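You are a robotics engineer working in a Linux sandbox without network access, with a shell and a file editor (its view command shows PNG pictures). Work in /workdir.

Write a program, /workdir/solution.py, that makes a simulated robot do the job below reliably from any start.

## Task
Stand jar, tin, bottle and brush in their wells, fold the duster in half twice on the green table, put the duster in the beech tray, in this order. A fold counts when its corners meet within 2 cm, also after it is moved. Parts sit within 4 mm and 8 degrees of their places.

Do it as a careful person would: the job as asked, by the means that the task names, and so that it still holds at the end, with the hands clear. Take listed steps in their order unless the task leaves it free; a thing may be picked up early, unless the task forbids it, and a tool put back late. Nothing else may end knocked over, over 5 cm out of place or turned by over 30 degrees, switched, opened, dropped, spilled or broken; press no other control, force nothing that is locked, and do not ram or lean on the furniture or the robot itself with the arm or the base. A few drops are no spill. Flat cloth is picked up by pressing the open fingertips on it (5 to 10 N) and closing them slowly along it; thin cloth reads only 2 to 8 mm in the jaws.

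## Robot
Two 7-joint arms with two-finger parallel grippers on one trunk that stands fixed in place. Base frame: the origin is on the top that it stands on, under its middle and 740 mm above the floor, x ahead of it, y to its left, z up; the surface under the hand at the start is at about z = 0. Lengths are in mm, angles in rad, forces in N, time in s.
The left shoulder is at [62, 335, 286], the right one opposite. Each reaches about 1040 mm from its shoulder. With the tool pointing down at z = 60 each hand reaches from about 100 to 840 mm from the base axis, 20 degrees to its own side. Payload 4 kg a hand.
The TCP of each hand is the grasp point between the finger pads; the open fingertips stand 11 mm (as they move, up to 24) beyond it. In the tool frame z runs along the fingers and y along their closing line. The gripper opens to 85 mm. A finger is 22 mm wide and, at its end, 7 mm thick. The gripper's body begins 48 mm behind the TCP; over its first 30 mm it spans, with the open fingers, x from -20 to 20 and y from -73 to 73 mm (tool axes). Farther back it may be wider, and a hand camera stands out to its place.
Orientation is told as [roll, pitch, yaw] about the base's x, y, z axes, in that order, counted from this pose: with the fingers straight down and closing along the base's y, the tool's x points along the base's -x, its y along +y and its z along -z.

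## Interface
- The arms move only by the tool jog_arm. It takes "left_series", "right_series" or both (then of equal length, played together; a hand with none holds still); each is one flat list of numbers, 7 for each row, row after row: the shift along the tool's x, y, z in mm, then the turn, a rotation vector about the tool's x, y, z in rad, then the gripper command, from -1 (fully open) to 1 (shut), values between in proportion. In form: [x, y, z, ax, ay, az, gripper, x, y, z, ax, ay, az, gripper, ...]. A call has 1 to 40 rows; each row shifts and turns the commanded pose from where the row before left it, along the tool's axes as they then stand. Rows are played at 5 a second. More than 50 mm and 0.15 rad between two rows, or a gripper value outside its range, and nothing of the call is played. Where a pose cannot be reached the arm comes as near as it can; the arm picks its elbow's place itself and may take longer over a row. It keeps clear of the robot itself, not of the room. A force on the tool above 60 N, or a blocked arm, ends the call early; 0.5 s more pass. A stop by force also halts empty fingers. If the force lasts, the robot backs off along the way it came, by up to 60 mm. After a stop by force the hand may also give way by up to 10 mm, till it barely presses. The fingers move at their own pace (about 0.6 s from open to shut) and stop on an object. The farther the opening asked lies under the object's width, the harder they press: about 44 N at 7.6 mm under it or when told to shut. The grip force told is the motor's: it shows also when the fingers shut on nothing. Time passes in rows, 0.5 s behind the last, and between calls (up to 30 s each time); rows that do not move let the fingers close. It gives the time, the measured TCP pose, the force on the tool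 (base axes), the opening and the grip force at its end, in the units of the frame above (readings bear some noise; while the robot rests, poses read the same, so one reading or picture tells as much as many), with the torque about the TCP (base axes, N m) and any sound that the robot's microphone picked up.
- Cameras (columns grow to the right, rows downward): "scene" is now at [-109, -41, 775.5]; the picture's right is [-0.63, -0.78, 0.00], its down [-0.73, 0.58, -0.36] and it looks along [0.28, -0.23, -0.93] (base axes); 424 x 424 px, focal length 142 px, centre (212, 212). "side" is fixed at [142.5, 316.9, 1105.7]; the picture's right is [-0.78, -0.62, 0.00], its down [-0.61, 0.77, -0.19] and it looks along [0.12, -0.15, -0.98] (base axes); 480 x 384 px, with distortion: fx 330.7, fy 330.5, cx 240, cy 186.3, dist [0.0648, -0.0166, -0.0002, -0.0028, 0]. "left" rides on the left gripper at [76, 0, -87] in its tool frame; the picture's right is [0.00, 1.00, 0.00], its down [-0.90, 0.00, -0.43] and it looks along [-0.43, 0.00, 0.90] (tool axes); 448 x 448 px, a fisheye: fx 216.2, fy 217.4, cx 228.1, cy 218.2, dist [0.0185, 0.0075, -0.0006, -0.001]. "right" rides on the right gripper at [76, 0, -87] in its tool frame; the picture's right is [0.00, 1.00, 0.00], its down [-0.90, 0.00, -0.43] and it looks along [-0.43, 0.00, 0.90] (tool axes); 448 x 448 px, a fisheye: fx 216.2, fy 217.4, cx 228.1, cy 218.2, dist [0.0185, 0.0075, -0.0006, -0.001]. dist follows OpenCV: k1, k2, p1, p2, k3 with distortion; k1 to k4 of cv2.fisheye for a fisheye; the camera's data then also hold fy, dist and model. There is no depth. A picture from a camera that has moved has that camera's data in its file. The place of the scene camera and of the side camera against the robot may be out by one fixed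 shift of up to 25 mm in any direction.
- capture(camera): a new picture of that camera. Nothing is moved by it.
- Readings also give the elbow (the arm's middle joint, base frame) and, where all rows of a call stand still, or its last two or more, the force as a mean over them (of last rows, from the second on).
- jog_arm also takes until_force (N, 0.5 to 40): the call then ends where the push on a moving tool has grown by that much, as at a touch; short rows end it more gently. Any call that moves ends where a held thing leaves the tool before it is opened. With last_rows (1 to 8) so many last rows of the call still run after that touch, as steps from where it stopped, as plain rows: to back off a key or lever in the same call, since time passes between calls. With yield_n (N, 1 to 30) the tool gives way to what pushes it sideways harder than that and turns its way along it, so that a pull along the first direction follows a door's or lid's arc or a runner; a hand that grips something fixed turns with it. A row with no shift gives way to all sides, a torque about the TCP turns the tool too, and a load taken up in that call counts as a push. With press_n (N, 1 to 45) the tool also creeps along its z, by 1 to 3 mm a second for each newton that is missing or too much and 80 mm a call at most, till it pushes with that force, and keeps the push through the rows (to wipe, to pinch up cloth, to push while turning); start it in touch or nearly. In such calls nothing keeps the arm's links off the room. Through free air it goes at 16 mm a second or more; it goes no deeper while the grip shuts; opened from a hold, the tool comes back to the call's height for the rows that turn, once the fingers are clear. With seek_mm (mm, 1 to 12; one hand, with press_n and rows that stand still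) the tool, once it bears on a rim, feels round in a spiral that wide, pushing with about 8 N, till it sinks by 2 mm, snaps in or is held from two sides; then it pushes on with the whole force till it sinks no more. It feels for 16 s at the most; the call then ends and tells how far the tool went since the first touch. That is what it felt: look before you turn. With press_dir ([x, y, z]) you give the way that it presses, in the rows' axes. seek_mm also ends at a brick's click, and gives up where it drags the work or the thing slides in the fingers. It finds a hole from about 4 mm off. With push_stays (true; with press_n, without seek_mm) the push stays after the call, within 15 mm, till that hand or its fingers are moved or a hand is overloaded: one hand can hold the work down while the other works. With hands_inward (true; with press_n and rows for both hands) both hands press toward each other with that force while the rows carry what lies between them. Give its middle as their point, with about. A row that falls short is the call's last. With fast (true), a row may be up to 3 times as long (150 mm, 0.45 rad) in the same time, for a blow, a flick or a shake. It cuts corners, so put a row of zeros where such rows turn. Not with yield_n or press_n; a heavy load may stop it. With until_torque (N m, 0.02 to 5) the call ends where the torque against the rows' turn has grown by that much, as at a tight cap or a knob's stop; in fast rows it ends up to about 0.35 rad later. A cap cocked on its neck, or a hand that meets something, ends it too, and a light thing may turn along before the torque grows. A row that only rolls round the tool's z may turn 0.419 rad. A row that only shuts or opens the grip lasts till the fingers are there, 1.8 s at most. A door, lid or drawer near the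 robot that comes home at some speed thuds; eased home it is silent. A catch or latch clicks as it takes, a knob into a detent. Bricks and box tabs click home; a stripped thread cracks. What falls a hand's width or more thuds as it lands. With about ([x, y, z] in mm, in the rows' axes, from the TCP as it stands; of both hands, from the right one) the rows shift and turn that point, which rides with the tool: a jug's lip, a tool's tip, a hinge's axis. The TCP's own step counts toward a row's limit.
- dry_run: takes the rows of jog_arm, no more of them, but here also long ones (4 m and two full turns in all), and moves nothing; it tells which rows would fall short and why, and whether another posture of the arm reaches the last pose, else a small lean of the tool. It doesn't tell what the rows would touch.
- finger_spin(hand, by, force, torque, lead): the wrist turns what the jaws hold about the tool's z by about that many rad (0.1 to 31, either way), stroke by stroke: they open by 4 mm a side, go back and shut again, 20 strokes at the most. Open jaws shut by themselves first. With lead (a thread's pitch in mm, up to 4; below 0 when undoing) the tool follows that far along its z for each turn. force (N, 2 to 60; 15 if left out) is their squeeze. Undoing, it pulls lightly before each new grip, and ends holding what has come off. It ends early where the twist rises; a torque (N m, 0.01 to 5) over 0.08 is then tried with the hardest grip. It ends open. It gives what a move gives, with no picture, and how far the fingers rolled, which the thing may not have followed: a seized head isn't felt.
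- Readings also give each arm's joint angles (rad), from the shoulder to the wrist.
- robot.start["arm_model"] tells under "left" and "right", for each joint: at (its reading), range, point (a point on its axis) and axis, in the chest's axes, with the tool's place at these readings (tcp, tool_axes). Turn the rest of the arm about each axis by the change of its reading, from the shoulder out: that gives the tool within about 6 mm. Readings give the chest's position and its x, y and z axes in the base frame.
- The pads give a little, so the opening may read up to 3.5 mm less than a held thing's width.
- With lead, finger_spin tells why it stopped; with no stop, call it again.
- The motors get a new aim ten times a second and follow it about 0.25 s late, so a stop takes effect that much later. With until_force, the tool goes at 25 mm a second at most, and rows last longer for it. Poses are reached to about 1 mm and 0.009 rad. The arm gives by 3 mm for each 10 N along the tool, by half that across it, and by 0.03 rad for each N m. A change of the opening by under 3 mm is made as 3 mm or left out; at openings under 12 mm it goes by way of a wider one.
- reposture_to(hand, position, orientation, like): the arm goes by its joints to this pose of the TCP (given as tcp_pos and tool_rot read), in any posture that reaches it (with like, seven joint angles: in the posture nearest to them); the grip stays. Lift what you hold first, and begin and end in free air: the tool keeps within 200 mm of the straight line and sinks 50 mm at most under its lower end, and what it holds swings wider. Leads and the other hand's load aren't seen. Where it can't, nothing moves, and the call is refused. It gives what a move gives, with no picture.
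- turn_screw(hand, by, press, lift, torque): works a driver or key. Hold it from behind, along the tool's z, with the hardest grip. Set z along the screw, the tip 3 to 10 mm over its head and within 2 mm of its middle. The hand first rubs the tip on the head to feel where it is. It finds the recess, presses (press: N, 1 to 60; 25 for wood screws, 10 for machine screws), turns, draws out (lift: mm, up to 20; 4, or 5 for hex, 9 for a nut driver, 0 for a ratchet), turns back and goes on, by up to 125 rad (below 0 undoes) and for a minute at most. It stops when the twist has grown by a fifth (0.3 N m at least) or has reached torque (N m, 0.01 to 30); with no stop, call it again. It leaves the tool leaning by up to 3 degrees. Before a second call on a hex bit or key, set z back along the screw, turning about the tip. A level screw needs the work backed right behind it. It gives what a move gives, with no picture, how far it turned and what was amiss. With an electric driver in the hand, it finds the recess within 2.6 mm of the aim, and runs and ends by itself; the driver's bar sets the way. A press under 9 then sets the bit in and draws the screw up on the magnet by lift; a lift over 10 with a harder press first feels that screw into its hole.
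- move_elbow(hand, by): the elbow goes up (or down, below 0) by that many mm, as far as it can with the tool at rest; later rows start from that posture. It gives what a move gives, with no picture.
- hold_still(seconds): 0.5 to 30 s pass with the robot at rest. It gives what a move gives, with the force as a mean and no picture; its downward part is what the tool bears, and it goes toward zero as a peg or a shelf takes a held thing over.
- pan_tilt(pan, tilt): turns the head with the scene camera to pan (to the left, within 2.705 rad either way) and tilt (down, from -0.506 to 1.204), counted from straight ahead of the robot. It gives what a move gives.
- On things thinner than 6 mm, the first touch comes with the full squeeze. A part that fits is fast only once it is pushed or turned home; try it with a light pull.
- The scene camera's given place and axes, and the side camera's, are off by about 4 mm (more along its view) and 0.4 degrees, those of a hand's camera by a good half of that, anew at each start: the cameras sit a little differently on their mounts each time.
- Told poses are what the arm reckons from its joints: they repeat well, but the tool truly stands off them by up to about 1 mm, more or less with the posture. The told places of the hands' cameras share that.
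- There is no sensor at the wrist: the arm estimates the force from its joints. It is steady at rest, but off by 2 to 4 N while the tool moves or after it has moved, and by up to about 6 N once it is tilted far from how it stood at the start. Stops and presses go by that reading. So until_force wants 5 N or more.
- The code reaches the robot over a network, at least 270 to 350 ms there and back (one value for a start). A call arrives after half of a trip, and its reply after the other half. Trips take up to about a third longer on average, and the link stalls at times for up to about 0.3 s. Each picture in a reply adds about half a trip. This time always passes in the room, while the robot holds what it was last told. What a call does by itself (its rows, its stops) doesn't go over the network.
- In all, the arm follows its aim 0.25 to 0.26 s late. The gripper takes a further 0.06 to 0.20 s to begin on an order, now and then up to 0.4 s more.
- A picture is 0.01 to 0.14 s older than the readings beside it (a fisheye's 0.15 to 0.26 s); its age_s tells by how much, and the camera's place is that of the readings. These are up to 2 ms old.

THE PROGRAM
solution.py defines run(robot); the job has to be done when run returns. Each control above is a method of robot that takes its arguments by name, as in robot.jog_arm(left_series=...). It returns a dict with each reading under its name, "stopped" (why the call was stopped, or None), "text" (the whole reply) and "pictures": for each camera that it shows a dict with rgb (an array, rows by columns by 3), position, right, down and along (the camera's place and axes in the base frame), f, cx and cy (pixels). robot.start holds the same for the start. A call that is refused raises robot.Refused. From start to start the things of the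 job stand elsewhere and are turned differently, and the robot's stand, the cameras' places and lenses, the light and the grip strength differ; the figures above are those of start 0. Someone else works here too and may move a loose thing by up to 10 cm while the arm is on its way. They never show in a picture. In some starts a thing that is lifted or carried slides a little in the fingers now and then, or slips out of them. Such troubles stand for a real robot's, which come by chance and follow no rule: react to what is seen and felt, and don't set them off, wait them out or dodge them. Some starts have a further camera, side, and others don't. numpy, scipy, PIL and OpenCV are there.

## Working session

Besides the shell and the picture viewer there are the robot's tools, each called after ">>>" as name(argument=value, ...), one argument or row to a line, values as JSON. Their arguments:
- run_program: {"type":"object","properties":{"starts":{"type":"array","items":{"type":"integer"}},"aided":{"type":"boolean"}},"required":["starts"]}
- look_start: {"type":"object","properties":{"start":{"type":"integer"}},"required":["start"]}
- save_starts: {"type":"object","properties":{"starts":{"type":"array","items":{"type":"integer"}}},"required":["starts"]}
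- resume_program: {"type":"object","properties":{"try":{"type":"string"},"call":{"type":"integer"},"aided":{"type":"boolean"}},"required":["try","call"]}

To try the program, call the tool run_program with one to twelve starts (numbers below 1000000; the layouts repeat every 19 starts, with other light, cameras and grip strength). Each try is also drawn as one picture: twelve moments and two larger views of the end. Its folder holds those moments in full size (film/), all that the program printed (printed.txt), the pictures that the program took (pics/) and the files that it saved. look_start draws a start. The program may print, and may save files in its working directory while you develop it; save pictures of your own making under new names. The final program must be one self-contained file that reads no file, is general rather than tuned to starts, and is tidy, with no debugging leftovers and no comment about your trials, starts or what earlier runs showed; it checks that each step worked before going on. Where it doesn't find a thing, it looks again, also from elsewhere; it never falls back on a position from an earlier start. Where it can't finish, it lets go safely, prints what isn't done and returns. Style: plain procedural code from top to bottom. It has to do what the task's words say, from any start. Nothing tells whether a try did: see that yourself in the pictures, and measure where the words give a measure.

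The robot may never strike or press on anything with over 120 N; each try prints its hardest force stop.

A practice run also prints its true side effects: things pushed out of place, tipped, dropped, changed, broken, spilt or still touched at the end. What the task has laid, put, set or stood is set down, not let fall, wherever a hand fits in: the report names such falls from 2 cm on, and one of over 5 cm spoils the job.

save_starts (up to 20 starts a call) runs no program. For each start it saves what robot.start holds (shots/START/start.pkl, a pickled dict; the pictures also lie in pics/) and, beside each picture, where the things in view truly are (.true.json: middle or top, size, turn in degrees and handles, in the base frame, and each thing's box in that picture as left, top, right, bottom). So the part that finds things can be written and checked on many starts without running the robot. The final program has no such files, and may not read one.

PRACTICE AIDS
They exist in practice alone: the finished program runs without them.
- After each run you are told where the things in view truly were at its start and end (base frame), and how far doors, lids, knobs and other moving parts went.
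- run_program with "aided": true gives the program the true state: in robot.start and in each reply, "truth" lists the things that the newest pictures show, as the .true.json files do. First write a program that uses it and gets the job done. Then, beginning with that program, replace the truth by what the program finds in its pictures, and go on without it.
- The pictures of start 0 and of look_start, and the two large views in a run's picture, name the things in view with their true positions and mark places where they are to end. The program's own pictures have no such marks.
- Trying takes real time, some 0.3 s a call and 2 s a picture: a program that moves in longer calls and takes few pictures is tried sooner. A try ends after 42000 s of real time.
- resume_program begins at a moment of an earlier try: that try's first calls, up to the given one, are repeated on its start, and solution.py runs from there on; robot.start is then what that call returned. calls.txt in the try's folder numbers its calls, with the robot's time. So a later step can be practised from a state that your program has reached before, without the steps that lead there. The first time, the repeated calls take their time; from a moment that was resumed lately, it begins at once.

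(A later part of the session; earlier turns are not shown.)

View /workdir/runs/148_start111/film.png

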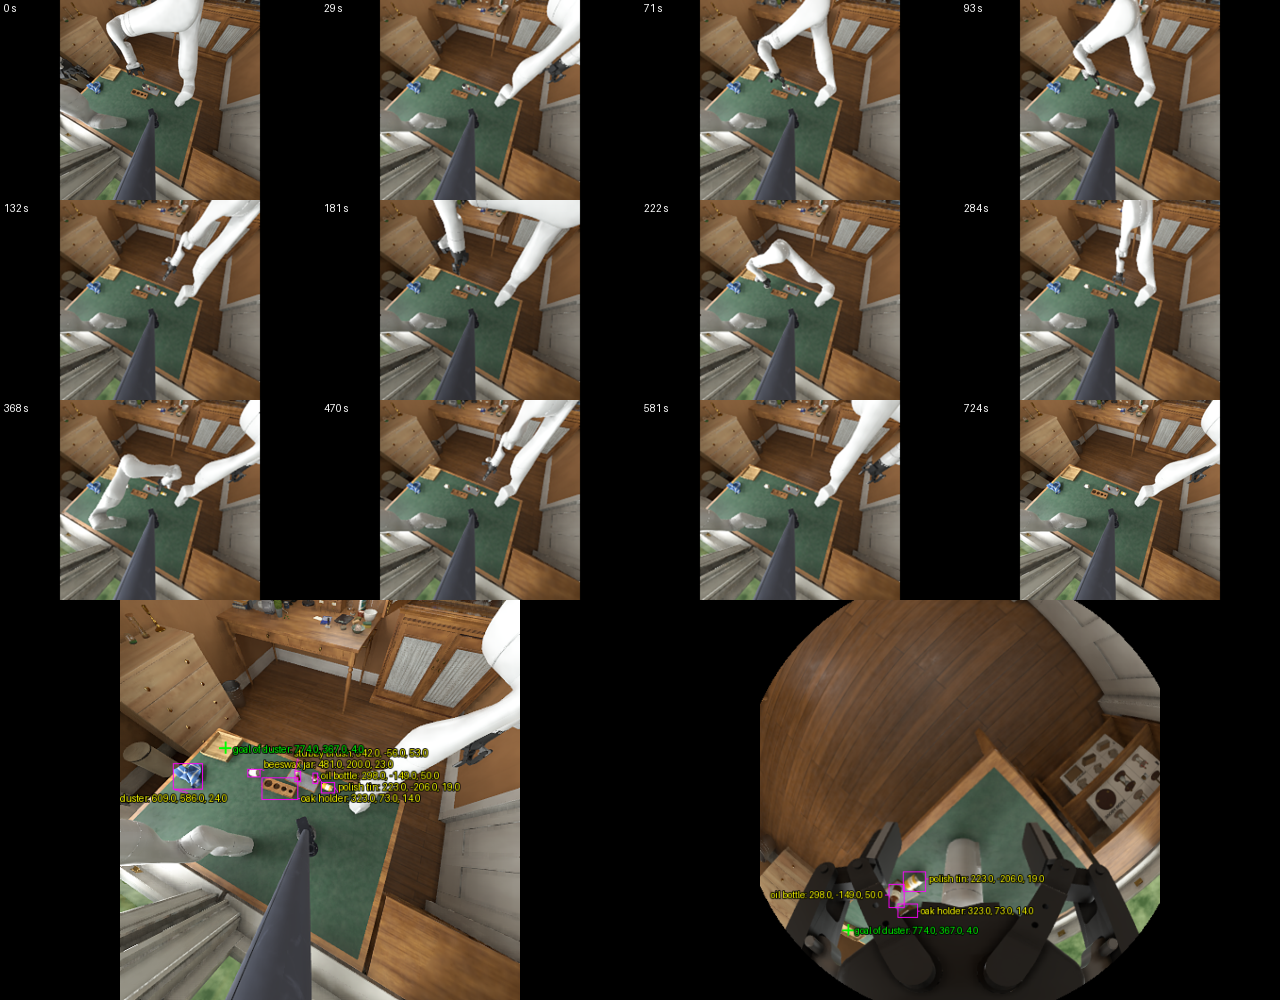

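```bash
cd /workdir; cat src/e_survey.py; cat src/d_vision.py
```

```text
# ---------------------------------------------------------------- the table and what stands on it

TABLE_SIZE, TABLE_BORDER = (1400.0, 800.0), 25.0
HOLDER_SIZE, HOLDER_TOP, WELL_FLOOR = (205.0, 68.0), 28.0, 8.0
BOARD_SIZE, BOARD_TOP = (210.0, 100.0), 8.0
TRAY_SIZE, TRAY_TOP, TRAY_FLOOR = (205.0, 205.0), 26.0, 4.0

# The four things from foot to top, as bands: (height at its start, at its end, radius at its start, at its end, colour).
BANDS = {"jar": [(0, 41, 23, 23, "pale"), (41, 54, 22, 22, "black")],
         "tin": [(0, 19, 19, 19, "yellow"), (19, 43, 19, 19, "pale"), (43, 60, 19, 19, "yellow"), (60, 69, 18, 18, "pale")],
         "bottle": [(0, 18, 15, 15, "amber"), (18, 46, 15, 15, "pale"), (46, 56, 15, 15, "amber"),
                    (56, 68, 15, 8, "amber"), (68, 84, 9, 9, "black")],
         "brush": [(0, 52, 11, 11, "red"), (52, 63, 9, 9, None), (63, 84, 9, 12, "pale"), (84, 90, 12, 10, "pale")]}
RADIUS = {name: bands[0][2] for name, bands in BANDS.items()}
HEIGHT = {name: bands[-1][1] for name, bands in BANDS.items()}
WELL_AT = {"jar": -69.9, "tin": -14.7, "bottle": 33.8, "brush": 77.2}


def find_table(views, angles):
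    """Fit the table's felt into the views."""
    length, width = np.array(TABLE_SIZE) - 2 * TABLE_BORDER
    points = grid((0, 0), 1300, 10)
    felt, wood = seen_from_above(views, points, "felt", "wood")
    score, middle, angle = best_match([felt - wood], points, lambda a, b: [inside(a, b, length, width, 10)], 790, angles)
    if score < 0.3:
        raise Trouble("the green table is not in view")
    scene["table"] = middle, angle, *TABLE_SIZE


def keep_box(name, match, size, height, least):
    score, middle, angle = match
    if score < least:
        raise Trouble(f"the {name} is not in view")
    scene["solids"][name] = (at_height(middle), angle, *size), height


def move_holder(middle, angle):
    """Note the holder's place, and that of the things in it."""
    filled = [name for name in BANDS if in_well(name)]
    scene["solids"]["holder"] = (at_height(middle), angle, *HOLDER_SIZE), HOLDER_TOP
    for name in filled:
        keep_item(name, well_of(name), UP)


def find_holder(views, middle, half):
    """Find the holder: a wooden bar with four dark wells, with felt round it."""
    def areas(along, beside):
        wells = sum(np.clip((RADIUS[name] - np.hypot(along - at, beside)) / 3 + 0.5, 0, 1) for name, at in WELL_AT.items())
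        top = inside(along, beside, *HOLDER_SIZE)
        return top - wells, wells, inside(along, beside, *np.add(HOLDER_SIZE, 30)) - top

    points = grid(middle, half, 3, HOLDER_TOP)
    felt, wood, dark = seen_from_above(views, points, "felt", "wood", "dark")
    filled = any(in_well(name) for name in BANDS)
    angles = scene["solids"]["holder"][0][1] + np.radians(np.arange(-40, 41, 4)) if filled else np.radians(np.arange(0, 360, 4))
    score, middle, angle = best_match([wood * (1 - dark), dark * (1 - felt), felt], points, areas, 130, angles)
    if score < (0.4 if filled else 0.5):
        raise Trouble("the holder is not in view")
    move_holder(middle, angle)


def find_board(views, middle, half):
    """Find the board: a pale top with a narrow wooden rim."""
    def areas(along, beside):
        top, whole = inside(along, beside, *np.subtract(BOARD_SIZE, 10)), inside(along, beside, *BOARD_SIZE)
        return top, whole - top, inside(along, beside, *np.add(BOARD_SIZE, 24)) - whole

    points = grid(middle, half, 3, BOARD_TOP)
    felt, wood, pale = seen_from_above(views, points, "felt", "wood", "pale")
    match = best_match([pale - felt, wood, felt], points, areas, 135, np.radians(np.arange(0, 180, 3)))
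    keep_box("board", match, BOARD_SIZE, BOARD_TOP, 0.4)


def find_tray(views, middle, half):
    """Find the tray: a square of light wood, where the duster may lie, with felt, the duster or the table's border round it."""
    def areas(along, beside):
        floor, whole = inside(along, beside, *np.subtract(TRAY_SIZE, 24)), inside(along, beside, *TRAY_SIZE)
        return floor, whole - floor, inside(along, beside, *np.add(TRAY_SIZE, 24)) - whole

    points = grid(middle, half, 3, TRAY_TOP - 6)
    felt, wood, pale, dark, blue = seen_from_above(views, points, "felt", "wood", "pale", "dark", "blue")
    depth, light = -box_distance(points, scene["table"]), np.minimum(wood + pale, 1) * (1 - dark)
    maps = np.minimum(light + blue, 1) - felt, light - felt - blue, np.where(depth < TABLE_BORDER + 10, 0.7, np.minimum(felt + blue, 1))
    match = best_match(maps, points, areas, 165, np.radians(np.arange(0, 90, 2)), depth > 70)
    keep_box("tray", match, TRAY_SIZE, TRAY_TOP, 0.55)


def largest_part(mask):
    labels, count = ndimage.label(mask)
    return labels == 1 + np.argmax(np.bincount(labels.ravel(), minlength=count + 2)[1:])


def find_duster(views, middle, half):
    """Find the box that holds the duster: the largest blue patch on the table."""
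    points = grid(middle, half, 5, 15)
    blue = (seen_from_above(views, points, "blue")[0] > 0.5) & (box_distance(points, scene["table"]) < 0)
    blue = largest_part(ndimage.binary_closing(blue & (feet_gap(points) > 5), iterations=3))
    if blue.sum() < 200:
        raise Trouble("the duster is not in view")
    centre, size, degrees = cv2.minAreaRect(points[blue][:, :2].astype(np.float32))
    scene["solids"]["duster"] = (at_height(centre), math.radians(degrees), *size), 80.0


def well_of(name):
    middle, angle = scene["solids"]["holder"][0][:2]
    return at_height(middle + heading(angle) * WELL_AT[name], WELL_FLOOR)


def fit_holder(view, reach=8.0, rise=False):
    """Fit the holder's rim and its empty wells to a close view. Gives the contrast, the middle of its top and its angle."""
    box = scene["solids"]["holder"][0]
    edges = [circle_edges(at_height(well_of(name), HOLDER_TOP), UP, RADIUS[name] + 1) for name in BANDS if not in_well(name)]
    middle = at_height(box[0], HOLDER_TOP)
    contrast, shift, angle = snap(view, np.concatenate(edges + [box_edges(box, HOLDER_TOP)]), middle, reach, reach / 130, rise)
    return contrast, middle + shift, box[1] + angle


def ground(points, margin=0.0):
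    """The height of what a thing would rest on at these points, leaving the wells aside."""
    under = [box_distance(points, scene["solids"][name][0]) < margin for name in ("holder", "board", "tray")]
    return np.select(under, [HOLDER_TOP, BOARD_TOP, TRAY_FLOOR], 0.0)


def lying_foot(name, middles, axis):
    """The middle of the thing's foot when it lies along the axis with its middle over these points."""
    under = [ground(middles + axis * s * HEIGHT[name]) for s in (-0.35, 0, 0.35)]
    return at_height(middles, np.maximum(under[1], (under[0] + under[2]) / 2) + RADIUS[name]) - axis * HEIGHT[name] / 2


def in_well(name):
    return name in scene and scene[name][1][2] > 0.9 and norm((scene[name][0] - well_of(name))[:2]) < 7


def keep_item(name, foot, axis):
    """Note where a thing stands or lies: the middle of its foot, and the way to its top."""
    scene[name] = foot, axis
    width, lying = 2 * RADIUS[name], axis[2] < 0.5
    box = foot + axis * HEIGHT[name] / 2, angle_of(axis), HEIGHT[name] if lying else width, width
    scene["solids"][name] = box, foot[2] + (RADIUS[name] if lying else HEIGHT[name])


def item_scores(name, views, feet, axis):
    """How well (0 to 1) the views show the thing's colours on it and not beside it, were its foot at these places."""
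    bands = [band for band in BANDS[name] if band[4]]
    totals, weights = ({band[4]: 0.0 for band in bands} for _ in range(2))
    top, top_radius = feet + axis * HEIGHT[name], bands[-1][3]
    for view in views:
        way = view["position"] - (feet + top) / 2
        along = unit(way) @ axis
        toward = unit(unit(way) - axis * along[:, None])
        side = np.cross(axis, toward)
        spokes = np.array([toward + side, toward * 1.4, toward - side]) / 1.4
        beyond = top + 7 * axis - toward * (top_radius + 5) * along[:, None]
        patches = [([top + spokes * top_radius * s for s in (-0.7, 0.7)],
                    [beyond, top + side * (top_radius + 6), top - side * (top_radius + 6)],
                    bands[-1][4], np.maximum(along, 0) ** 2)]
        for low, high, wide, narrow, colour in bands:
            on = [feet + axis * (low + (high - low) * s) + spokes * (wide + (narrow - wide) * s) for s in (0.25, 0.75)]
            off = [feet + axis * (low + high) / 2 + side * (wide + 6) * s for s in (-1, 1)] + [beyond] * (high == HEIGHT[name])
            patches.append((on, off, colour, (1 - along ** 2) * (high - low) / 20))
        for on, off, colour, size in patches:
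            on = np.concatenate(on)
            pixels = project(view, on)
            weight = sample(view["free"], pixels) * size * (400 / norm(way)) ** 4
            weight *= (on[..., 2] > HOLDER_TOP) | (box_distance(on, scene["solids"]["holder"][0]) > 0)
            spill = sample(view[colour], project(view, off)).mean(0)
            totals[colour] += np.sum(sample(view[colour], pixels) * weight, 0) * (1 - 0.6 * spill)
            weights[colour] += np.sum(weight, 0)
    return np.prod([totals[colour] / (weights[colour] + 0.2) + 0.01 for colour in totals], 0) ** (1 / len(totals))


def find_item(name, views, middle, half):
    """Find one of the four things, standing or lying."""
    points = grid(middle, half, 4).reshape(-1, 3)
    points = points[(box_distance(points, scene["table"]) < 10) & (feet_gap(points) > 15)]
    for other in BANDS:
        if other != name and other in scene:
            points = points[box_distance(points, scene["solids"][other][0]) > 0]
    feet = at_height(points, np.where(norm((points - well_of(name))[:, :2]) < 12, WELL_FLOOR, ground(points, 6.0)))
    scores = item_scores(name, views, feet, UP)
    best = scores.max(), feet[np.argmax(scores)], UP
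    middles = feet + UP * RADIUS[name]
    likely = np.prod(seen_from_above(views, middles, *{band[4] for band in BANDS[name] if band[4]}, spread=7), 0)
    middles = middles[np.argsort(-likely)[:600]]
    for axis in heading(np.radians(np.arange(0, 360, 10))):
        feet = lying_foot(name, middles, axis)
        scores = item_scores(name, views, feet, axis)
        if scores.max() > best[0]:
            best = scores.max(), feet[np.argmax(scores)], axis
    if best[0] < 0.3:
        raise Trouble(f"the {name} is not in view")
    keep_item(name, *best[1:])
    return best[0]


def fit_item(name, view, reach=8.0):
    """Fit the thing's outline and bands to a close view. Gives the contrast, its foot and its axis."""
    foot, axis = scene[name]
    heights, radii = np.array([[band[:2], band[2:4]] for band in BANDS[name]], float).transpose(1, 0, 2).reshape(2, -1)
    middle = foot + axis * HEIGHT[name] / 2
    edges = [circle_edges(foot + axis * z, axis, r) for z, r in sorted(set(zip(heights, radii)))]
    side = np.cross(axis, unit(middle - view["position"]))
    if norm(side) > 0.35:
        edges += [[(foot + axis * z + sign * unit(side) * np.interp(z, heights, radii), axis)
                   for z in np.arange(2, HEIGHT[name], 3)] for sign in (-1, 1)]
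    edges = np.concatenate(edges)
    sight = edges[:, :1] + unit(view["position"] - edges[:, :1]) * np.arange(2, 100, 2)[:, None] - foot
    hidden = norm(np.cross(sight, axis)) < np.interp(sight @ axis, heights, radii, left=0, right=0) - 0.3
    sunk = (edges[:, 0, 2] < HOLDER_TOP) & (box_distance(edges[:, 0], scene["solids"]["holder"][0]) < 0)
    contrast, shift, angle = snap(view, edges[~hidden.any(1) & ~sunk], middle, reach, 0.25 * (axis[2] < 0.5))
    axis = turn(UP * angle) @ axis
    return contrast, middle + shift - axis * HEIGHT[name] / 2, axis


def sweep_table():
    """Pictures of all of the table that the hands can reach."""
    views = []
    for hand in HANDS:
        outermost = to_polar(hand, scene["park"][hand])[0]
        for bearing in np.linspace(-SIDE[hand] * 0.9, min(1.3, abs(outermost)) * SIDE[hand], 3):
            pose = from_polar(hand, [bearing, 370, 400, -0.15, 0, 0])
            if box_distance(pose[0], scene["table"]) < 60:
                go(hand, pose, opening=85.0)
                views.append(capture(hand))
    return views


def survey():
    """Find everything on the table."""
    views = sweep_table()
    find_table(views, scene["table"][1] + np.radians(np.arange(-3, 3.1, 0.75)))
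    middle = scene["table"][0]
    for find in (find_holder, find_board, find_tray, find_duster):
        find(views, middle, 750)
    board = scene["solids"]["board"][0][0]
    for hand in HANDS[::-1]:
        views.append(look_at(board + UP * 30, 320, slant=0.55, side=angle_of(SHOULDER[hand] - board)))
    loose = [name for name in ("tin", "brush", "jar", "bottle") if not in_well(name)]
    for name in loose:
        scene.pop(name, None)
    for name in loose:
        find_item(name, views, middle, 750)
        scene[name, "views"] = views


def begin(robot):
    """Take in the state at the start and bring both arms to their parks."""
    arm.clear()
    scene.clear()
    arm["robot"], arm["began"], scene["solids"] = robot, time.time(), {}
    note(robot.start)
    for hand in HANDS:
        arm[hand, "opening"], arm[hand, "load"], arm[hand, "missed"] = 85.0, NO_LOAD, []
    views = [make_view(picture, camera) for camera, picture in robot.start["pictures"].items() if camera != "side"]
    angles = np.radians(np.arange(0, 180, 1.5))
    try:
        find_table(views, angles)
    except Trouble:
        for pan in (-0.8, 0.0, 0.8):
            command("pan_tilt", pan=pan, tilt=0.9)
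            views.append(capture("scene"))
        find_table(views, angles)
    choose_parks()
    for hand in sorted(HANDS, key=lambda h: -SIDE[h] * pose_of(h)[0][1]):
        reposture(hand, scene["park"][hand])


# ---------------------------------------------------------------- cameras

# The felt's red, green and blue against its green, as logarithms.
FELT_COLOUR = np.array([-0.245, 0.0, -0.175])


def project(view, points):
    """The pixels (column, row) of points of the base frame."""
    x, y, z = np.moveaxis((np.asarray(points, float) - view["position"]) @ view["axes"], -1, 0)
    if view.get("model") == "fisheye":
        radius = np.hypot(x, y) + 1e-9
        angle = np.arctan2(radius, z)
        scale = angle * np.polyval([*view["dist"][::-1], 1], np.minimum(angle, 1.5) ** 2) / radius
    else:
        scale = 1 / np.maximum(z, 1e-3)
    return np.stack([view["f"] * x * scale + view["cx"], view.get("fy", view["f"]) * y * scale + view["cy"]], -1)


def sample(image, pixels):
    """The image's values at these pixels; 0 outside it."""
    flat = np.clip(pixels, -9, 9999).reshape(-1, 2).astype(np.float32)
    padded = np.zeros(((len(flat) // 1024 + 1) * 1024, 2), np.float32)
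    padded[:len(flat)] = flat
    values = cv2.remap(image, padded.reshape(-1, 1024, 2), None, cv2.INTER_LINEAR)
    return values.reshape(len(padded), *image.shape[2:])[:len(flat)].reshape(pixels.shape[:-1] + image.shape[2:])


def make_view(picture, camera):
    """A picture with its camera's data, and a mask of the part that the robot does not hide."""
    view = dict(picture, camera=camera, position=np.array(picture["position"], float),
                axes=Rotation.from_matrix(np.stack([picture[k] for k in ("right", "down", "along")], 1)).as_matrix(),
                rgb=np.asarray(picture["rgb"])[..., :3].astype(np.float32))
    rows, columns = view["rgb"].shape[:2]
    free = np.zeros((rows, columns), np.uint8)
    free[2:-2, 2:-2] = 1
    if camera in HANDS:
        row, column = np.mgrid[:rows, :columns]
        free[np.hypot(row - view["cy"], column - view["cx"]) > 1.1 * view["f"]] = 0
        low, aside = (row - view["cy"]) / view["f"], np.abs(column - view["cx"]) / view["f"]
        between_fingers = (aside < opening_of(camera) / 270 - 0.02) & (low < 0.5)
        free[(low > 0.07 + 0.6 * np.maximum(aside - 0.55, 0)) & ~between_fingers] = 0
        view["tool"] = pose_of(camera)[1]
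        view["position"] += view["tool"] @ scene.get((camera, "mount"), np.zeros(3))
    balls = [(ball[:3], ball[3]) for ball in MAST if camera in HANDS]
    for hand in HANDS:
        balls += list(zip(*arm_balls(hand, pose_of(hand))))[:9 if hand == camera else None]
    for middle, radius in balls:
        way = middle - view["position"]
        if way @ view["axes"][:, 2] > 1.5 * radius:
            rim = circle_edges(middle, unit(way), 1.15 * radius)[:, 0]
            cv2.fillConvexPoly(free, np.clip(project(view, rim), -3000, 3000).astype(np.int32), 0)
    view["free"] = free.astype(np.float32)
    raw = view["rgb"]
    if "table" in scene:
        balance_colours(view)
    view.update(colours_of(view["rgb"]))
    # Where blue cloth is overexposed, only its red tells it from white.
    lack_of_red = np.minimum(*(rgb[..., 2] - rgb[..., 0] for rgb in (raw, view["rgb"])))
    view["blue"] = np.maximum(view["blue"], above(raw[..., 2], 240, 5) * above(lack_of_red, 20, 10)).astype(np.float32)
    return view


def balance_colours(view):
    """Take the camera's colour cast out of a view, going by the felt."""
    points = grid(scene["table"][0], 750, 10).reshape(-1, 3)
    points = points[(box_distance(points, scene["table"]) < -50) & (unit(points - view["position"])[:, 2] < -0.6)]
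    pixels = project(view, points)
    logs = np.log(sample(view["rgb"], pixels[sample(view["free"], pixels) > 0.9]) + 6)
    casts = logs - logs[:, 1:2] - FELT_COLOUR
    casts = casts[norm(casts) < 0.25]
    if len(casts) > 400:
        scene[view["camera"], "cast"] = np.median(casts, 0)
    view["rgb"] = np.maximum((view["rgb"] + 6) * np.exp(-scene.get((view["camera"], "cast"), 0.0)) - 6, 0).astype(np.float32)


def capture(camera):
    return make_view(arm["robot"].capture(camera=camera)["pictures"][camera], camera)


def above(value, limit, softness):
    """A soft step from 0 to 1 where the value passes the limit."""
    return 0.5 + 0.5 * np.tanh((value - limit) / softness)


def colours_of(rgb):
    """For each colour that matters here, how surely (0 to 1) each pixel shows it."""
    red, light, blue = np.moveaxis(np.log(rgb + 6), -1, 0)
    red, blue = red - light, blue - light
    plain = above(red, -0.09, 0.04) * above(-red, -0.2, 0.06) * above(blue, -0.33, 0.08) * above(-blue, -0.1, 0.05)
    return {"felt": above(-red, 0.14, 0.07) * above(-blue, -0.05, 0.06) * above(blue - red, -0.1, 0.1),
            "wood": above(red, 0.04, 0.07) * above(red - blue, 0.25, 0.1),
            "blue": above(blue, 0.1, 0.06) * above(blue - red, 0.25, 0.1),
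            "red": above(red, 0.5, 0.15) * above(red + blue, 0.4, 0.15),
            "yellow": above(-blue - 1.6 * red, 0.22, 0.1) * above(red, -0.06, 0.04) * above(light, 4.3, 0.2),
            "amber": above(red, 0.3, 0.1) * above(-red - blue, -0.45, 0.15) * above(-light, -4.9, 0.2),
            "pale": plain * above(light, 4.65, 0.15),
            "black": plain * above(-light, -4.7, 0.15),
            "dark": above(-light, -4.45, 0.2)}


def look_at(target, distance, hands=HANDS, slant=0.0, side=None, spin=None):
    """Take a picture with a hand's camera this far from the target.

    As nearly as the arm can, it looks down at this slant, from this side, with the hand spun this far.
    """
    facings, leans, sides = (a.ravel() for a in np.meshgrid(np.arange(20) * np.pi / 10, [0.0, 0.1, 0.2, 0.35, 0.55, 0.75],
                                                            np.arange(12) * np.pi / 6))
    best = None
    for hand in hands:
        bearing = angle_of(target - SHOULDER[hand])
        axes = tool_axes(bearing + facings, leans[:, None] * heading(bearing + sides))
        poses = target - axes[..., 2] * distance - axes @ CAMERA_AT, axes
        points, spins = in_base(poses, np.concatenate([hand_hull(85), arm[hand, "load"]])), wrap(facings)
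        costs = (3 * pose_cost(hand, poses) + np.abs(leans - slant)
                 + tight(np.minimum(things_gap(points), points[..., 2].min(-1)), 15, 30)
                 + 0.03 * np.abs(spins - to_polar(hand, pose_of(hand))[5]) + norm(poses[0] - pose_of(hand)[0]) / 5000
                 + (0.1 * spins ** 2 if spin is None else 0.5 * np.abs(spins - spin))
                 + (0 if side is None else 0.2 * np.abs(wrap(bearing + sides - side))))
        index = np.argmin(costs)
        if best is None or costs[index] < best[0]:
            best = costs[index], hand, (poses[0][index], axes[index])
    cost, hand, pose = best
    if cost > 4:
        raise Trouble("no camera can be brought there")
    go(hand, pose, opening=None if len(arm[hand, "load"]) else 85.0)
    return capture(hand)


def grid(middle, half, step, z=0.0):
    """Points of a level square; the first index runs along x, the second along y."""
    steps = np.arange(-half, half + step / 2, step)
    return at_height(np.stack(np.meshgrid(middle[0] + steps, middle[1] + steps, indexing="ij"), -1), z)


def seen_from_above(views, points, *colours, spread=0):
    """How surely these points show each colour, as a mean over the views that see them; 0 where none does."""
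    total, weights = 0.0, 0.0
    for view in views:
        pixels, way = project(view, points), points - view["position"]
        weight = sample(view["free"], pixels) * (view["f"] * unit(way)[..., 2] / norm(way)) ** 4
        images = [ndimage.maximum_filter(view[colour], 1 + 2 * spread) for colour in colours]
        total, weights = total + np.array([sample(image, pixels) for image in images]) * weight, weights + weight
    return total / (weights + 1e-6)


def inside(along, beside, length, width, step=4.0):
    """1 inside a rectangle and 0 outside it, with a soft edge."""
    return (np.clip((length / 2 - np.abs(along)) / step + 0.5, 0, 1)
            * np.clip((width / 2 - np.abs(beside)) / step + 0.5, 0, 1))


def best_match(maps, points, areas, reach, angles, allowed=True):
    """Slide and turn a pattern, one area for each map, to where the maps' means over the areas are greatest."""
    step = points[1, 0, 0] - points[0, 0, 0]
    offsets = grid((0, 0), step * math.ceil(reach / step), step)
    best = (-np.inf, None, None)
    for angle in angles:
        kernels = areas(offsets @ heading(angle), offsets @ across(heading(angle)))
        score = sum(cv2.filter2D(values.astype(np.float32), -1, (kernel / kernel.sum()).astype(np.float32),
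                                 borderType=cv2.BORDER_CONSTANT) for values, kernel in zip(maps, kernels)) / len(maps)
        score = np.where(allowed, score, -1)
        index = np.unravel_index(np.argmax(score), score.shape)
        if score[index] > best[0]:
            best = float(score[index]), points[index], float(angle)
    return best


def circle_edges(middle, axis, radius):
    """Points round a circle, and its direction at each."""
    first = unit(np.cross(axis, [0.3, 0.5, 0.8]))
    angles = np.linspace(0, 2 * np.pi, int(1.5 * radius) + 8, endpoint=False)[:, None]
    spokes = np.cos(angles) * first + np.sin(angles) * np.cross(axis, first)
    return np.stack([middle + radius * spokes, np.cross(axis, spokes)], 1)


def box_edges(box, z):
    """Points round a level rectangle, and its direction at each."""
    middle, angle, length, width = box
    edges = []
    for quarter, (long, wide) in enumerate([(length, width), (width, length)] * 2):
        way = heading(angle + quarter * np.pi / 2)
        edges += [(at_height(middle, z) + way * s + across(way) * wide / 2, way) for s in np.arange(2 - long / 2, long / 2, 4)]
    return np.array(edges)


def snap(view, edges, pivot, reach, swing=0.0, rise=False):
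    """Shift a thing's edges, and turn them about the pivot, until they lie on steps of colour.

    Gives the mean contrast across the edges, the shift and the turn.
    """
    edges = edges[sample(view["free"], project(view, edges[:, 0])) > 0.9]
    if len(edges) < 12:
        return 0.0, np.zeros(3), 0.0
    rays = edges[:, 0] - view["position"]
    sideways = unit(np.cross(edges[:, 1], rays)) * norm(rays)[:, None] / view["f"]
    sides = edges[:, 0] - pivot + np.array([sideways, -sideways])
    image = cv2.GaussianBlur(np.sqrt(view["rgb"]), (0, 0), 0.6)

    def contrast(shifts, angle):
        values = sample(image, project(view, sides @ turn(UP * angle).T + pivot + shifts[:, None, None]))
        return np.log1p(norm(values[:, 0] - values[:, 1])).mean(-1)

    shifts = grid((0, 0), reach, 1.0).reshape(-1, 3)
    angles = np.linspace(-swing, swing, 1 + 2 * math.ceil(swing * norm(sides).max() / 2))
    table = np.array([contrast(shifts, angle) for angle in angles])
    row, column = np.unravel_index(np.argmax(table), table.shape)
    start, scale = np.r_[shifts[column], angles[row]], np.array([1, 1, 2.0 * rise, 0.01 * (swing > 0)])
    fit = minimize(lambda p: -contrast((start + p * scale)[None, :3], start[3] + p[3] * scale[3])[0], np.zeros(4),
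                   method="Nelder-Mead", options=dict(initial_simplex=np.eye(5, 4), xatol=0.03, fatol=1e-4))
    found = start + fit.x * scale
    return -fit.fun, found[:3], found[3]
```

```bash
cd /workdir; grep -n "" runs/148_start118/log.txt | cut -c1-200 | tail -90; ls runs/148_start111/pics | wc -l; ls runs/148_start111 runs/148_start111/pics | head -40; cat dev/harness.py | head -80
```

```text
153:pressed {'left': -1.0, 'right': -1.0} [5.5, 6.1]
154:lifted [1.9, 1.9]
155:sight v045 t=956 area 0.78 whole True [(1.02, [180.0, -293.0]), (0.84, [431.0, -218.0])]
156:   true [[452.0, -200.0, 1.0], [450.0, -385.0, 1.0], [254.0, -572.0, 4.0], [170.0, -277.0, 1.0]] 0.77 gaps [185, 421, 271, 292, 300, 307]
157:edge 196 0.48 3.75
158:edge 180 0.63 2.04
159:edge 140 1.22 2.07
160:edge 140 1.29 5.84
161:edge 140 1.38 3.86
162:edge 140 1.52 1.9
163:edge 120 1.97 4.09
164:pair 2.67 180 [[190.0, -325.0, 0.0], [244.0, -496.0, 0.0]] -> [[200.0, -260.0, 11.0], [200.0, -440.0, 11.0]] [-1.  0.  0.]
165:pressed {'left': np.float64(0.09307485596148979), 'right': np.float64(0.2930748559614713)} [0.5, 0.9]
166:lifted [2.5, 1.9]
167:sight v046 t=1033 area 0.96 whole True [(1.02, [443.0, -481.0]), (1.02, [442.0, -221.0]), (1.02, [182.0, -485.0])]
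168:   true [[466.0, -197.0, 1.0], [469.0, -503.0, 1.0], [157.0, -504.0, 7.0], [186.0, -216.0, 1.0]] 0.95 gaps [306, 436, 312, 281, 403, 290]
169:corners [([160.0, -199.0], 14.6, False), ([159.0, -508.0], 0.7, True), ([466.0, -504.0], 2.9, True), ([465.0, -198.0], 3.5, True)]
170:line [-2.2 -2.  -1.7] [-2.7 -3.3 -3.2] 261 [-2.6  1. ] [18.8 24. ]
171:line [ 0.   0.4 -0.3] [-2.5 -4.4 -3.8] 260 [ 3.4 -1. ] [25.5 24.8]
172:stroke right 0.35 [ 165. -204.   -2.] [0.32 0.38 0.  ]
173:sight v048 t=1048 area 0.98 whole True [(1.02, [429.0, -463.0]), (1.02, [424.0, -201.0]), (1.02, [169.0, -471.0])]
174:   true [[449.0, -177.0, 1.0], [454.0, -486.0, 1.0], [144.0, -492.0, 5.0], [166.0, -212.0, 5.0]] 0.96 gaps [309, 438, 310, 285, 398, 281]
175:corners [([447.0, -178.0], 3.2, True), ([138.0, -183.0], 21.3, False), ([146.0, -494.0], -0.1, True), ([452.0, -486.0], 3.5, True)]
176:line [0.4 1.4 0.8] [ 0.6 -1.8 -2.1] 262 [0.  3.7] [25.1 26. ]
177:line [-1.8 -1.8 -1.5] [ 0.1  0.1 -0.3] 261 [-0.3  0.4] [20.8 23.8]
178:bend left 0.42 [ 138. -183.    0.] [0. 0. 0.]
179:turn plan 0.2
180:pair 0.2 280 [[346.0, -195.0, 0.0], [352.0, -475.0, 0.0]] -> [[216.0, -192.0, 11.0], [264.0, -468.0, 11.0]] [-0.98 -0.17  0.  ]
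181:pressed {'left': -1.0, 'right': -1.0} [5.4, 8.8]
182:lifted [1.9, 1.2]
183:sight v050 t=1125 area 0.69 whole True [(1.02, [444.0, -431.0]), (1.02, [321.0, -443.0]), (1.02, [391.0, -172.0]), (1.02, [265.0, -186.0])]
184:   true [[282.0, -158.0, 1.0], [350.0, -458.0, 3.0], [472.0, -452.0, 1.0], [392.0, -168.0, 18.0]] 0.68 gaps [308, 350, 122, 112, 293, 296]
185:corners [([410.0, -145.0], 16.0, True), ([203.0, -168.0], 6.8, False), ([259.0, -487.0], 0.3, False), ([467.0, -454.0], 1.6, True)]
186:close 16.0 15.2
187:stroke left 0.0 [ 405. -153.   -2.] [ 0. -0.  0.]
188:bend left 0.01 [ 409. -147.    0.] [ 0. -0.  0.]
189:edge 196 0.34 2.38
190:edge 140 1.39 2.82
191:edge 140 1.41 3.03
192:back plan 2.72
193:pair 2.72 196 [[399.0, -204.0, 0.0], [439.0, -396.0, 0.0]] -> [[223.0, 507.0, 11.0], [417.0, 473.0, 11.0]] [0.17 0.98 0.  ]
194:pressed {'left': -1.0, 'right': -1.0} [5.7, 8.1]
195:lifted [1.9, 2.5]
196:sight v054 t=1223 area 0.96 whole True [(1.02, [396.0, 231.0]), (1.02, [140.0, 281.0]), (1.01, [452.0, 480.0]), (0.61, [200.0, 535.0])]
197:   true [[113.0, 263.0, 3.0], [414.0, 203.0, 3.0], [479.0, 492.0, 5.0], [187.0, 564.0, 4.0]] 0.94 gaps [307, 432, 296, 310, 426, 301]
198:corners [([186.0, 564.0], 1.2, True), ([114.0, 262.0], -0.2, True), ([415.0, 204.0], -0.1, True), ([481.0, 494.0], 3.3, True)]
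199:line [-0.5 -0.  -2.5] [-8.2 -4.6 -2.7] 261 [-1.  -4.7] [20.5 26.5]
200:line [ 3.4  3.1 -0.4] [-3.9 -6.1 -7.6] 258 [ 2.1 -0.7] [25.1 24.3]
201:line [-0.9 -0.2 -0.1] [-7.8 -9.5 -7.9] 261 [-4.9  3.3] [25.2 24.6]
202:line [-1.7  0.2  2.7] [-1.5 -4.9 -5.1] 255 [ 3.7 -3.9] [26.4 20.5]
203:close 1.2 -2.1
204:close -0.2 0.7
205:close -0.1 0.1
206:close 3.3 -1.6
207:sight v059 t=1260 area 0.96 whole True [(1.02, [395.0, 231.0]), (1.02, [139.0, 281.0]), (1.0, [451.0, 479.0]), (0.64, [199.0, 535.0])]
208:   true [[113.0, 263.0, 3.0], [414.0, 203.0, 3.0], [479.0, 492.0, 5.0], [187.0, 564.0, 4.0]] 0.94 gaps [307, 432, 296, 310, 426, 301]
209:corners [([183.0, 563.0], 1.2, True), ([113.0, 263.0], 0.4, True), ([414.0, 204.0], 0.4, True), ([480.0, 493.0], 2.4, True)]
210:line [-0.3  0.1 -2.6] [-8.1 -4.7 -2.8] 261 [-1.3 -4.7] [20.5 26. ]
211:line [ 3.6  3.2 -0.3] [-3.9 -6.4 -8.1] 257 [1.7 0.2] [24.9 24.4]
212:line [-1.  -0.2 -0.1] [-8.1 -9.9 -8.4] 261 [-5.   3.2] [24.8 24.3]
213:pair 2.12 267 [[329.0, 509.0, 0.0], [269.0, 249.0, 0.0]] -> [[300.0, -57.0, 11.0], [300.0, -323.0, 11.0]] [-1.  0.  0.]
214:pressed {'left': -1.0, 'right': -1.0} [7.9, 5.9]
215:lifted [2.5, 2.5]
216:   [395] jog_arm t=1309.6 ['left hand out of reach, approached as far as the arm can: row 25 (row 25: joint 1 at its end (1 is at the shoulder); short by 23.0 mm and 0.0 rad)']
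217:carry None [404. 269. 134.  22. 173.]
218:   [396] jog_arm t=1310.8 ['left hand out of reach, approached as far as the arm can: row 1 (row 1: joint 1 at its end (1 is at the shoulder); short by 14.0 mm and 0.0 rad)']
219:carry None [160.]
220:   [397] jog_arm t=1311.9 ['left hand out of reach, approached as far as the arm can: row 1 (row 1: joint 1 at its end (1 is at the shoulder); short by 21.0 mm and 0.017 rad)']
221:carry None [155.]
222:   [398] jog_arm t=1312.9 ['left hand out of reach, approached as far as the arm can: row 1 (row 1: joint 1 at its end (1 is at the shoulder); short by 18.0 mm and 0.0 rad)']
223:carry None [156. 164. 202. 275. 340. 374.]
224:   [399] jog_arm t=1314.0 ['left hand out of reach, approached as far as the arm can: row 1 (row 1: joint 1 at its end (1 is at the shoulder); short by 19.0 mm and 0.017 rad)']
225:carry None [160. 197. 271. 337. 371.]
226:   [400] jog_arm t=1315.0 ['left hand out of reach, approached as far as the arm can: row 1 (row 1: joint 1 at its end (1 is at the shoulder); short by 13.0 mm and 0.017 rad)']
227:carry None [188. 262. 328. 362.]
228:   [402] jog_arm t=1328.0 ["right hand out of reach, approached as far as the arm can: row 1 (row 1: the arm can't take that pose from this posture; short by 0.0 mm and 0.087 rad)"]
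229:Looking again: the duster is not in view.
230:Looking again: the duster is not in view.
231:Looking again: the duster is not in view.
232:Looking again: the duster is not in view.
233:Looking again: the duster is not in view.
234:Looking again: the duster is not in view.
235:Looking again: the duster is not in view.
236:Looking again: the duster is not in view.
237:Looking again: the duster is not in view.
238:Looking again: the duster is not in view.
239:Looking again: the duster is not in view.
240:Looking again: the duster is not in view.
241:TROUBLE the duster could not be folded and put away
242:! I231 ! s3(-31z1>-14z5) b3(-40z5>-40z5,0.0) C[9z1,-11z5] T[-49z3,-58z18] s3(-27z18>-5z19) b3(-5z19>3z6,1.6) R[12z3,15z4] F1260 ! ! ! ! ! ! ! ! ! ! !
172
runs/148_start111:
calls.txt
film
film.png
log.txt
pics
printed.txt
solution.py
v001.pkl
v002.pkl
v003.pkl
v004.pkl
v005.pkl
v006.pkl
v007.pkl
v008.pkl
v009.pkl
v010.pkl
v011.pkl
v012.pkl
v013.pkl
v014.pkl
v015.pkl
v016.pkl
v017.pkl
v018.pkl
v019.pkl
v020.pkl
v021.pkl
v022.pkl
v023.pkl
v024.pkl
v025.pkl
v026.pkl
v027.pkl
v028.pkl
v029.pkl
v030.pkl
v031.pkl
v032.pkl


# ================= development harness
import time, pickle, traceback
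class Spy:
    def __init__(s,robot):
        s.r=robot; s.start=robot.start; s.Refused=robot.Refused; s.n=0; s.truth=robot.start.get('truth'); s.k=0; s.quiet=False; s.t0=time.time()
    def __getattr__(s,name):
        f=getattr(s.r,name)
        def g(**k):
            r=f(**k); s.n+=1
            if r.get('truth'): s.truth=r['truth']
            odd=[l for l in r['text'].split('\n') if not l.startswith(('left_','right_','chest','head','time','left joints','right joints','truth'))and l.strip() and 'as much as was asked' not in l and 'sank and bears' not in l]
            if name=='capture':
                s.k+=1
                if not s.quiet: print(f'   [{s.n}] picture v{s.k:03d} {k["camera"]}')
                pickle.dump(dict(picture=r['pictures'][k['camera']],camera=k['camera'],truth=r.get('truth'),readings={a:b for a,b in arm['readings'].items() if a not in('pictures','truth')},
                                 scene={a:b for a,b in scene.items() if 'views' not in a}),open(f'v{s.k:03d}.pkl','wb'))
            elif odd and name!='dry_run': print(f'   [{s.n}] {name} t={r.get("time_s")}',[o[:200] for o in odd])
            return r
        return g
def truth(name):
    T=arm['robot'].truth; T=T['things'] if isinstance(T,dict) else T
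    for t in T:
        if name in t['name'] and 'centre' in t: return t
def show(h):
    r=arm['readings']; print('   ',h,r[h+'_tcp_pos'],r[h+'_tool_rot'],'F',r[h+'_contact_force'],'open',r[h+'_opening'],'ff',r[h+'_finger_force'],r[h+'_joint angles'],'elbow off',round(float(norm(elbow_and_wrist(h,pose_of(h))[0]-r[h+'_elbow']))))
def clock(tag=''): print(f'   == {tag} call {arm["robot"].n} sim {arm["readings"]["time_s"]} wall {time.time()-arm["robot"].t0:.0f}')

import builtins
_log=open('log.txt','w')
def print(*a,**k):
    """everything goes to log.txt; only marked lines to the console"""
    builtins.print(*a,file=_log,flush=True)
    if a and isinstance(a[0],str) and a[0].startswith(('TROUBLE','Not ','!')): builtins.print(*a)
def resume(robot,run,k):
    """take up the scene of an earlier run's k-th picture"""
    spy=Spy(robot); arm['robot']=spy; arm['began']=time.time()-600; note(robot.start)
    scene.update(pickle.load(open(f'/workdir/runs/{run}/v{k:03d}.pkl','rb'))['scene'])
    for h in HANDS: arm[h,'opening'],arm[h,'load'],arm[h,'missed']=opening_of(h),NO_LOAD,[]
    return spy
def true_corners():
    t=truth('duster') if arm['robot'].truth else None
    return None if t is None else np.array(t['own_corners'])
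def report(sight):
    C=true_corners(); k=arm['robot'].k
    print(f'sight v{k:03d} t={arm["readings"]["time_s"]:.0f} area {sight["area"]:.2f} whole {sight["whole"]}',[(round(c[0],2),c[1][:2].round().tolist()) for c in sight['crosses']])
    if C is not None: print('   true',C.round().tolist(),truth('duster')['lies_open'],'gaps',[round(float(norm(C[i]-C[j]))) for i in range(4) for j in range(i)])
    cv2.imwrite(f's{k:03d}.png',draw_sight(sight,C))
def draw_sight(sight,C=None):
    P=sight['points']; im=sample(sight['view']['rgb'],project(sight['view'],P)).clip(0,255).astype(np.uint8)[::-1,::-1,::-1].copy()
    px=lambda p:tuple(int(round(v)) for v in ((P[-1,-1]-p)[1::-1]/2))
    for p in sight['outline'][::3]: im[px(p)[::-1]]=(0,255,255)
    for k,t in enumerate(sight['traces'][:3]):
        if len(t)>20: cv2.polylines(im,[np.array([px(p) for p in t])],False,((0,160,0),(0,140,255),(0,0,0))[k],1); cv2.putText(im,str(4*len(t)-4),px(t[len(t)//2]),0,.35,(0,255,255))
    for s,p,arms in sight['crosses']:
        for a in arms: cv2.line(im,px(p),px(p+a*16),(0,0,255),1)
        cv2.putText(im,f'{s:.1f}',px(p-arms.sum(0)*25),0,.35,(255,255,255))
    for q in (C if C is not None else []): cv2.circle(im,px(q),2,(255,0,255),-1)
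    return im
# end of shared
def closeup(point,name,hands=HANDS,slant=0.0,side=None,dist=140,half=45):
    v=look_at(point,dist,list(hands),slant=slant,side=side); c=project(v,point); r=half*v['f']/norm(point-v['position'])
    g=np.stack(np.meshgrid(np.linspace(-r,r,300),np.linspace(-r,r,300)),-1)+c
    im=bgr8(sample(v['rgb'],g))
    C=true_corners()
    for q in (C if C is not None else []): cv2.circle(im,tuple(int(x) for x in (project(v,q)-c+r)/r*150),2,(255,0,255),-1)
    cv2.putText(im,name,(2,12),0,.45,(255,255,255)); arm.setdefault('crops',[]).append(im); save_crops(); return v
def bgr8(im): return np.clip(im,0,255).astype(np.uint8)[...,::-1].copy()
def save_crops(n=5):
    ims=list(arm['crops'])
    while len(ims)%n: ims.append(ims[0]*0)
    cv2.imwrite('/workdir/out/crops.png' if False else 'crops.png',np.vstack([np.hstack(ims[k:k+n]) for k in range(0,len(ims),n)]))

import json
def gaps():
    C=true_corners(); return [] if C is None else [round(float(norm(C[i]-C[j]))) for i in range(4) for j in range(i)]
def shot(tag,cam,point,half=170,n=5):
    v=capture(cam); c=project(v,point); r=half*v['f']/norm(point-v['position'])
    g=np.stack(np.meshgrid(np.linspace(-r,r,300),np.linspace(-r,r,300)),-1)
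```

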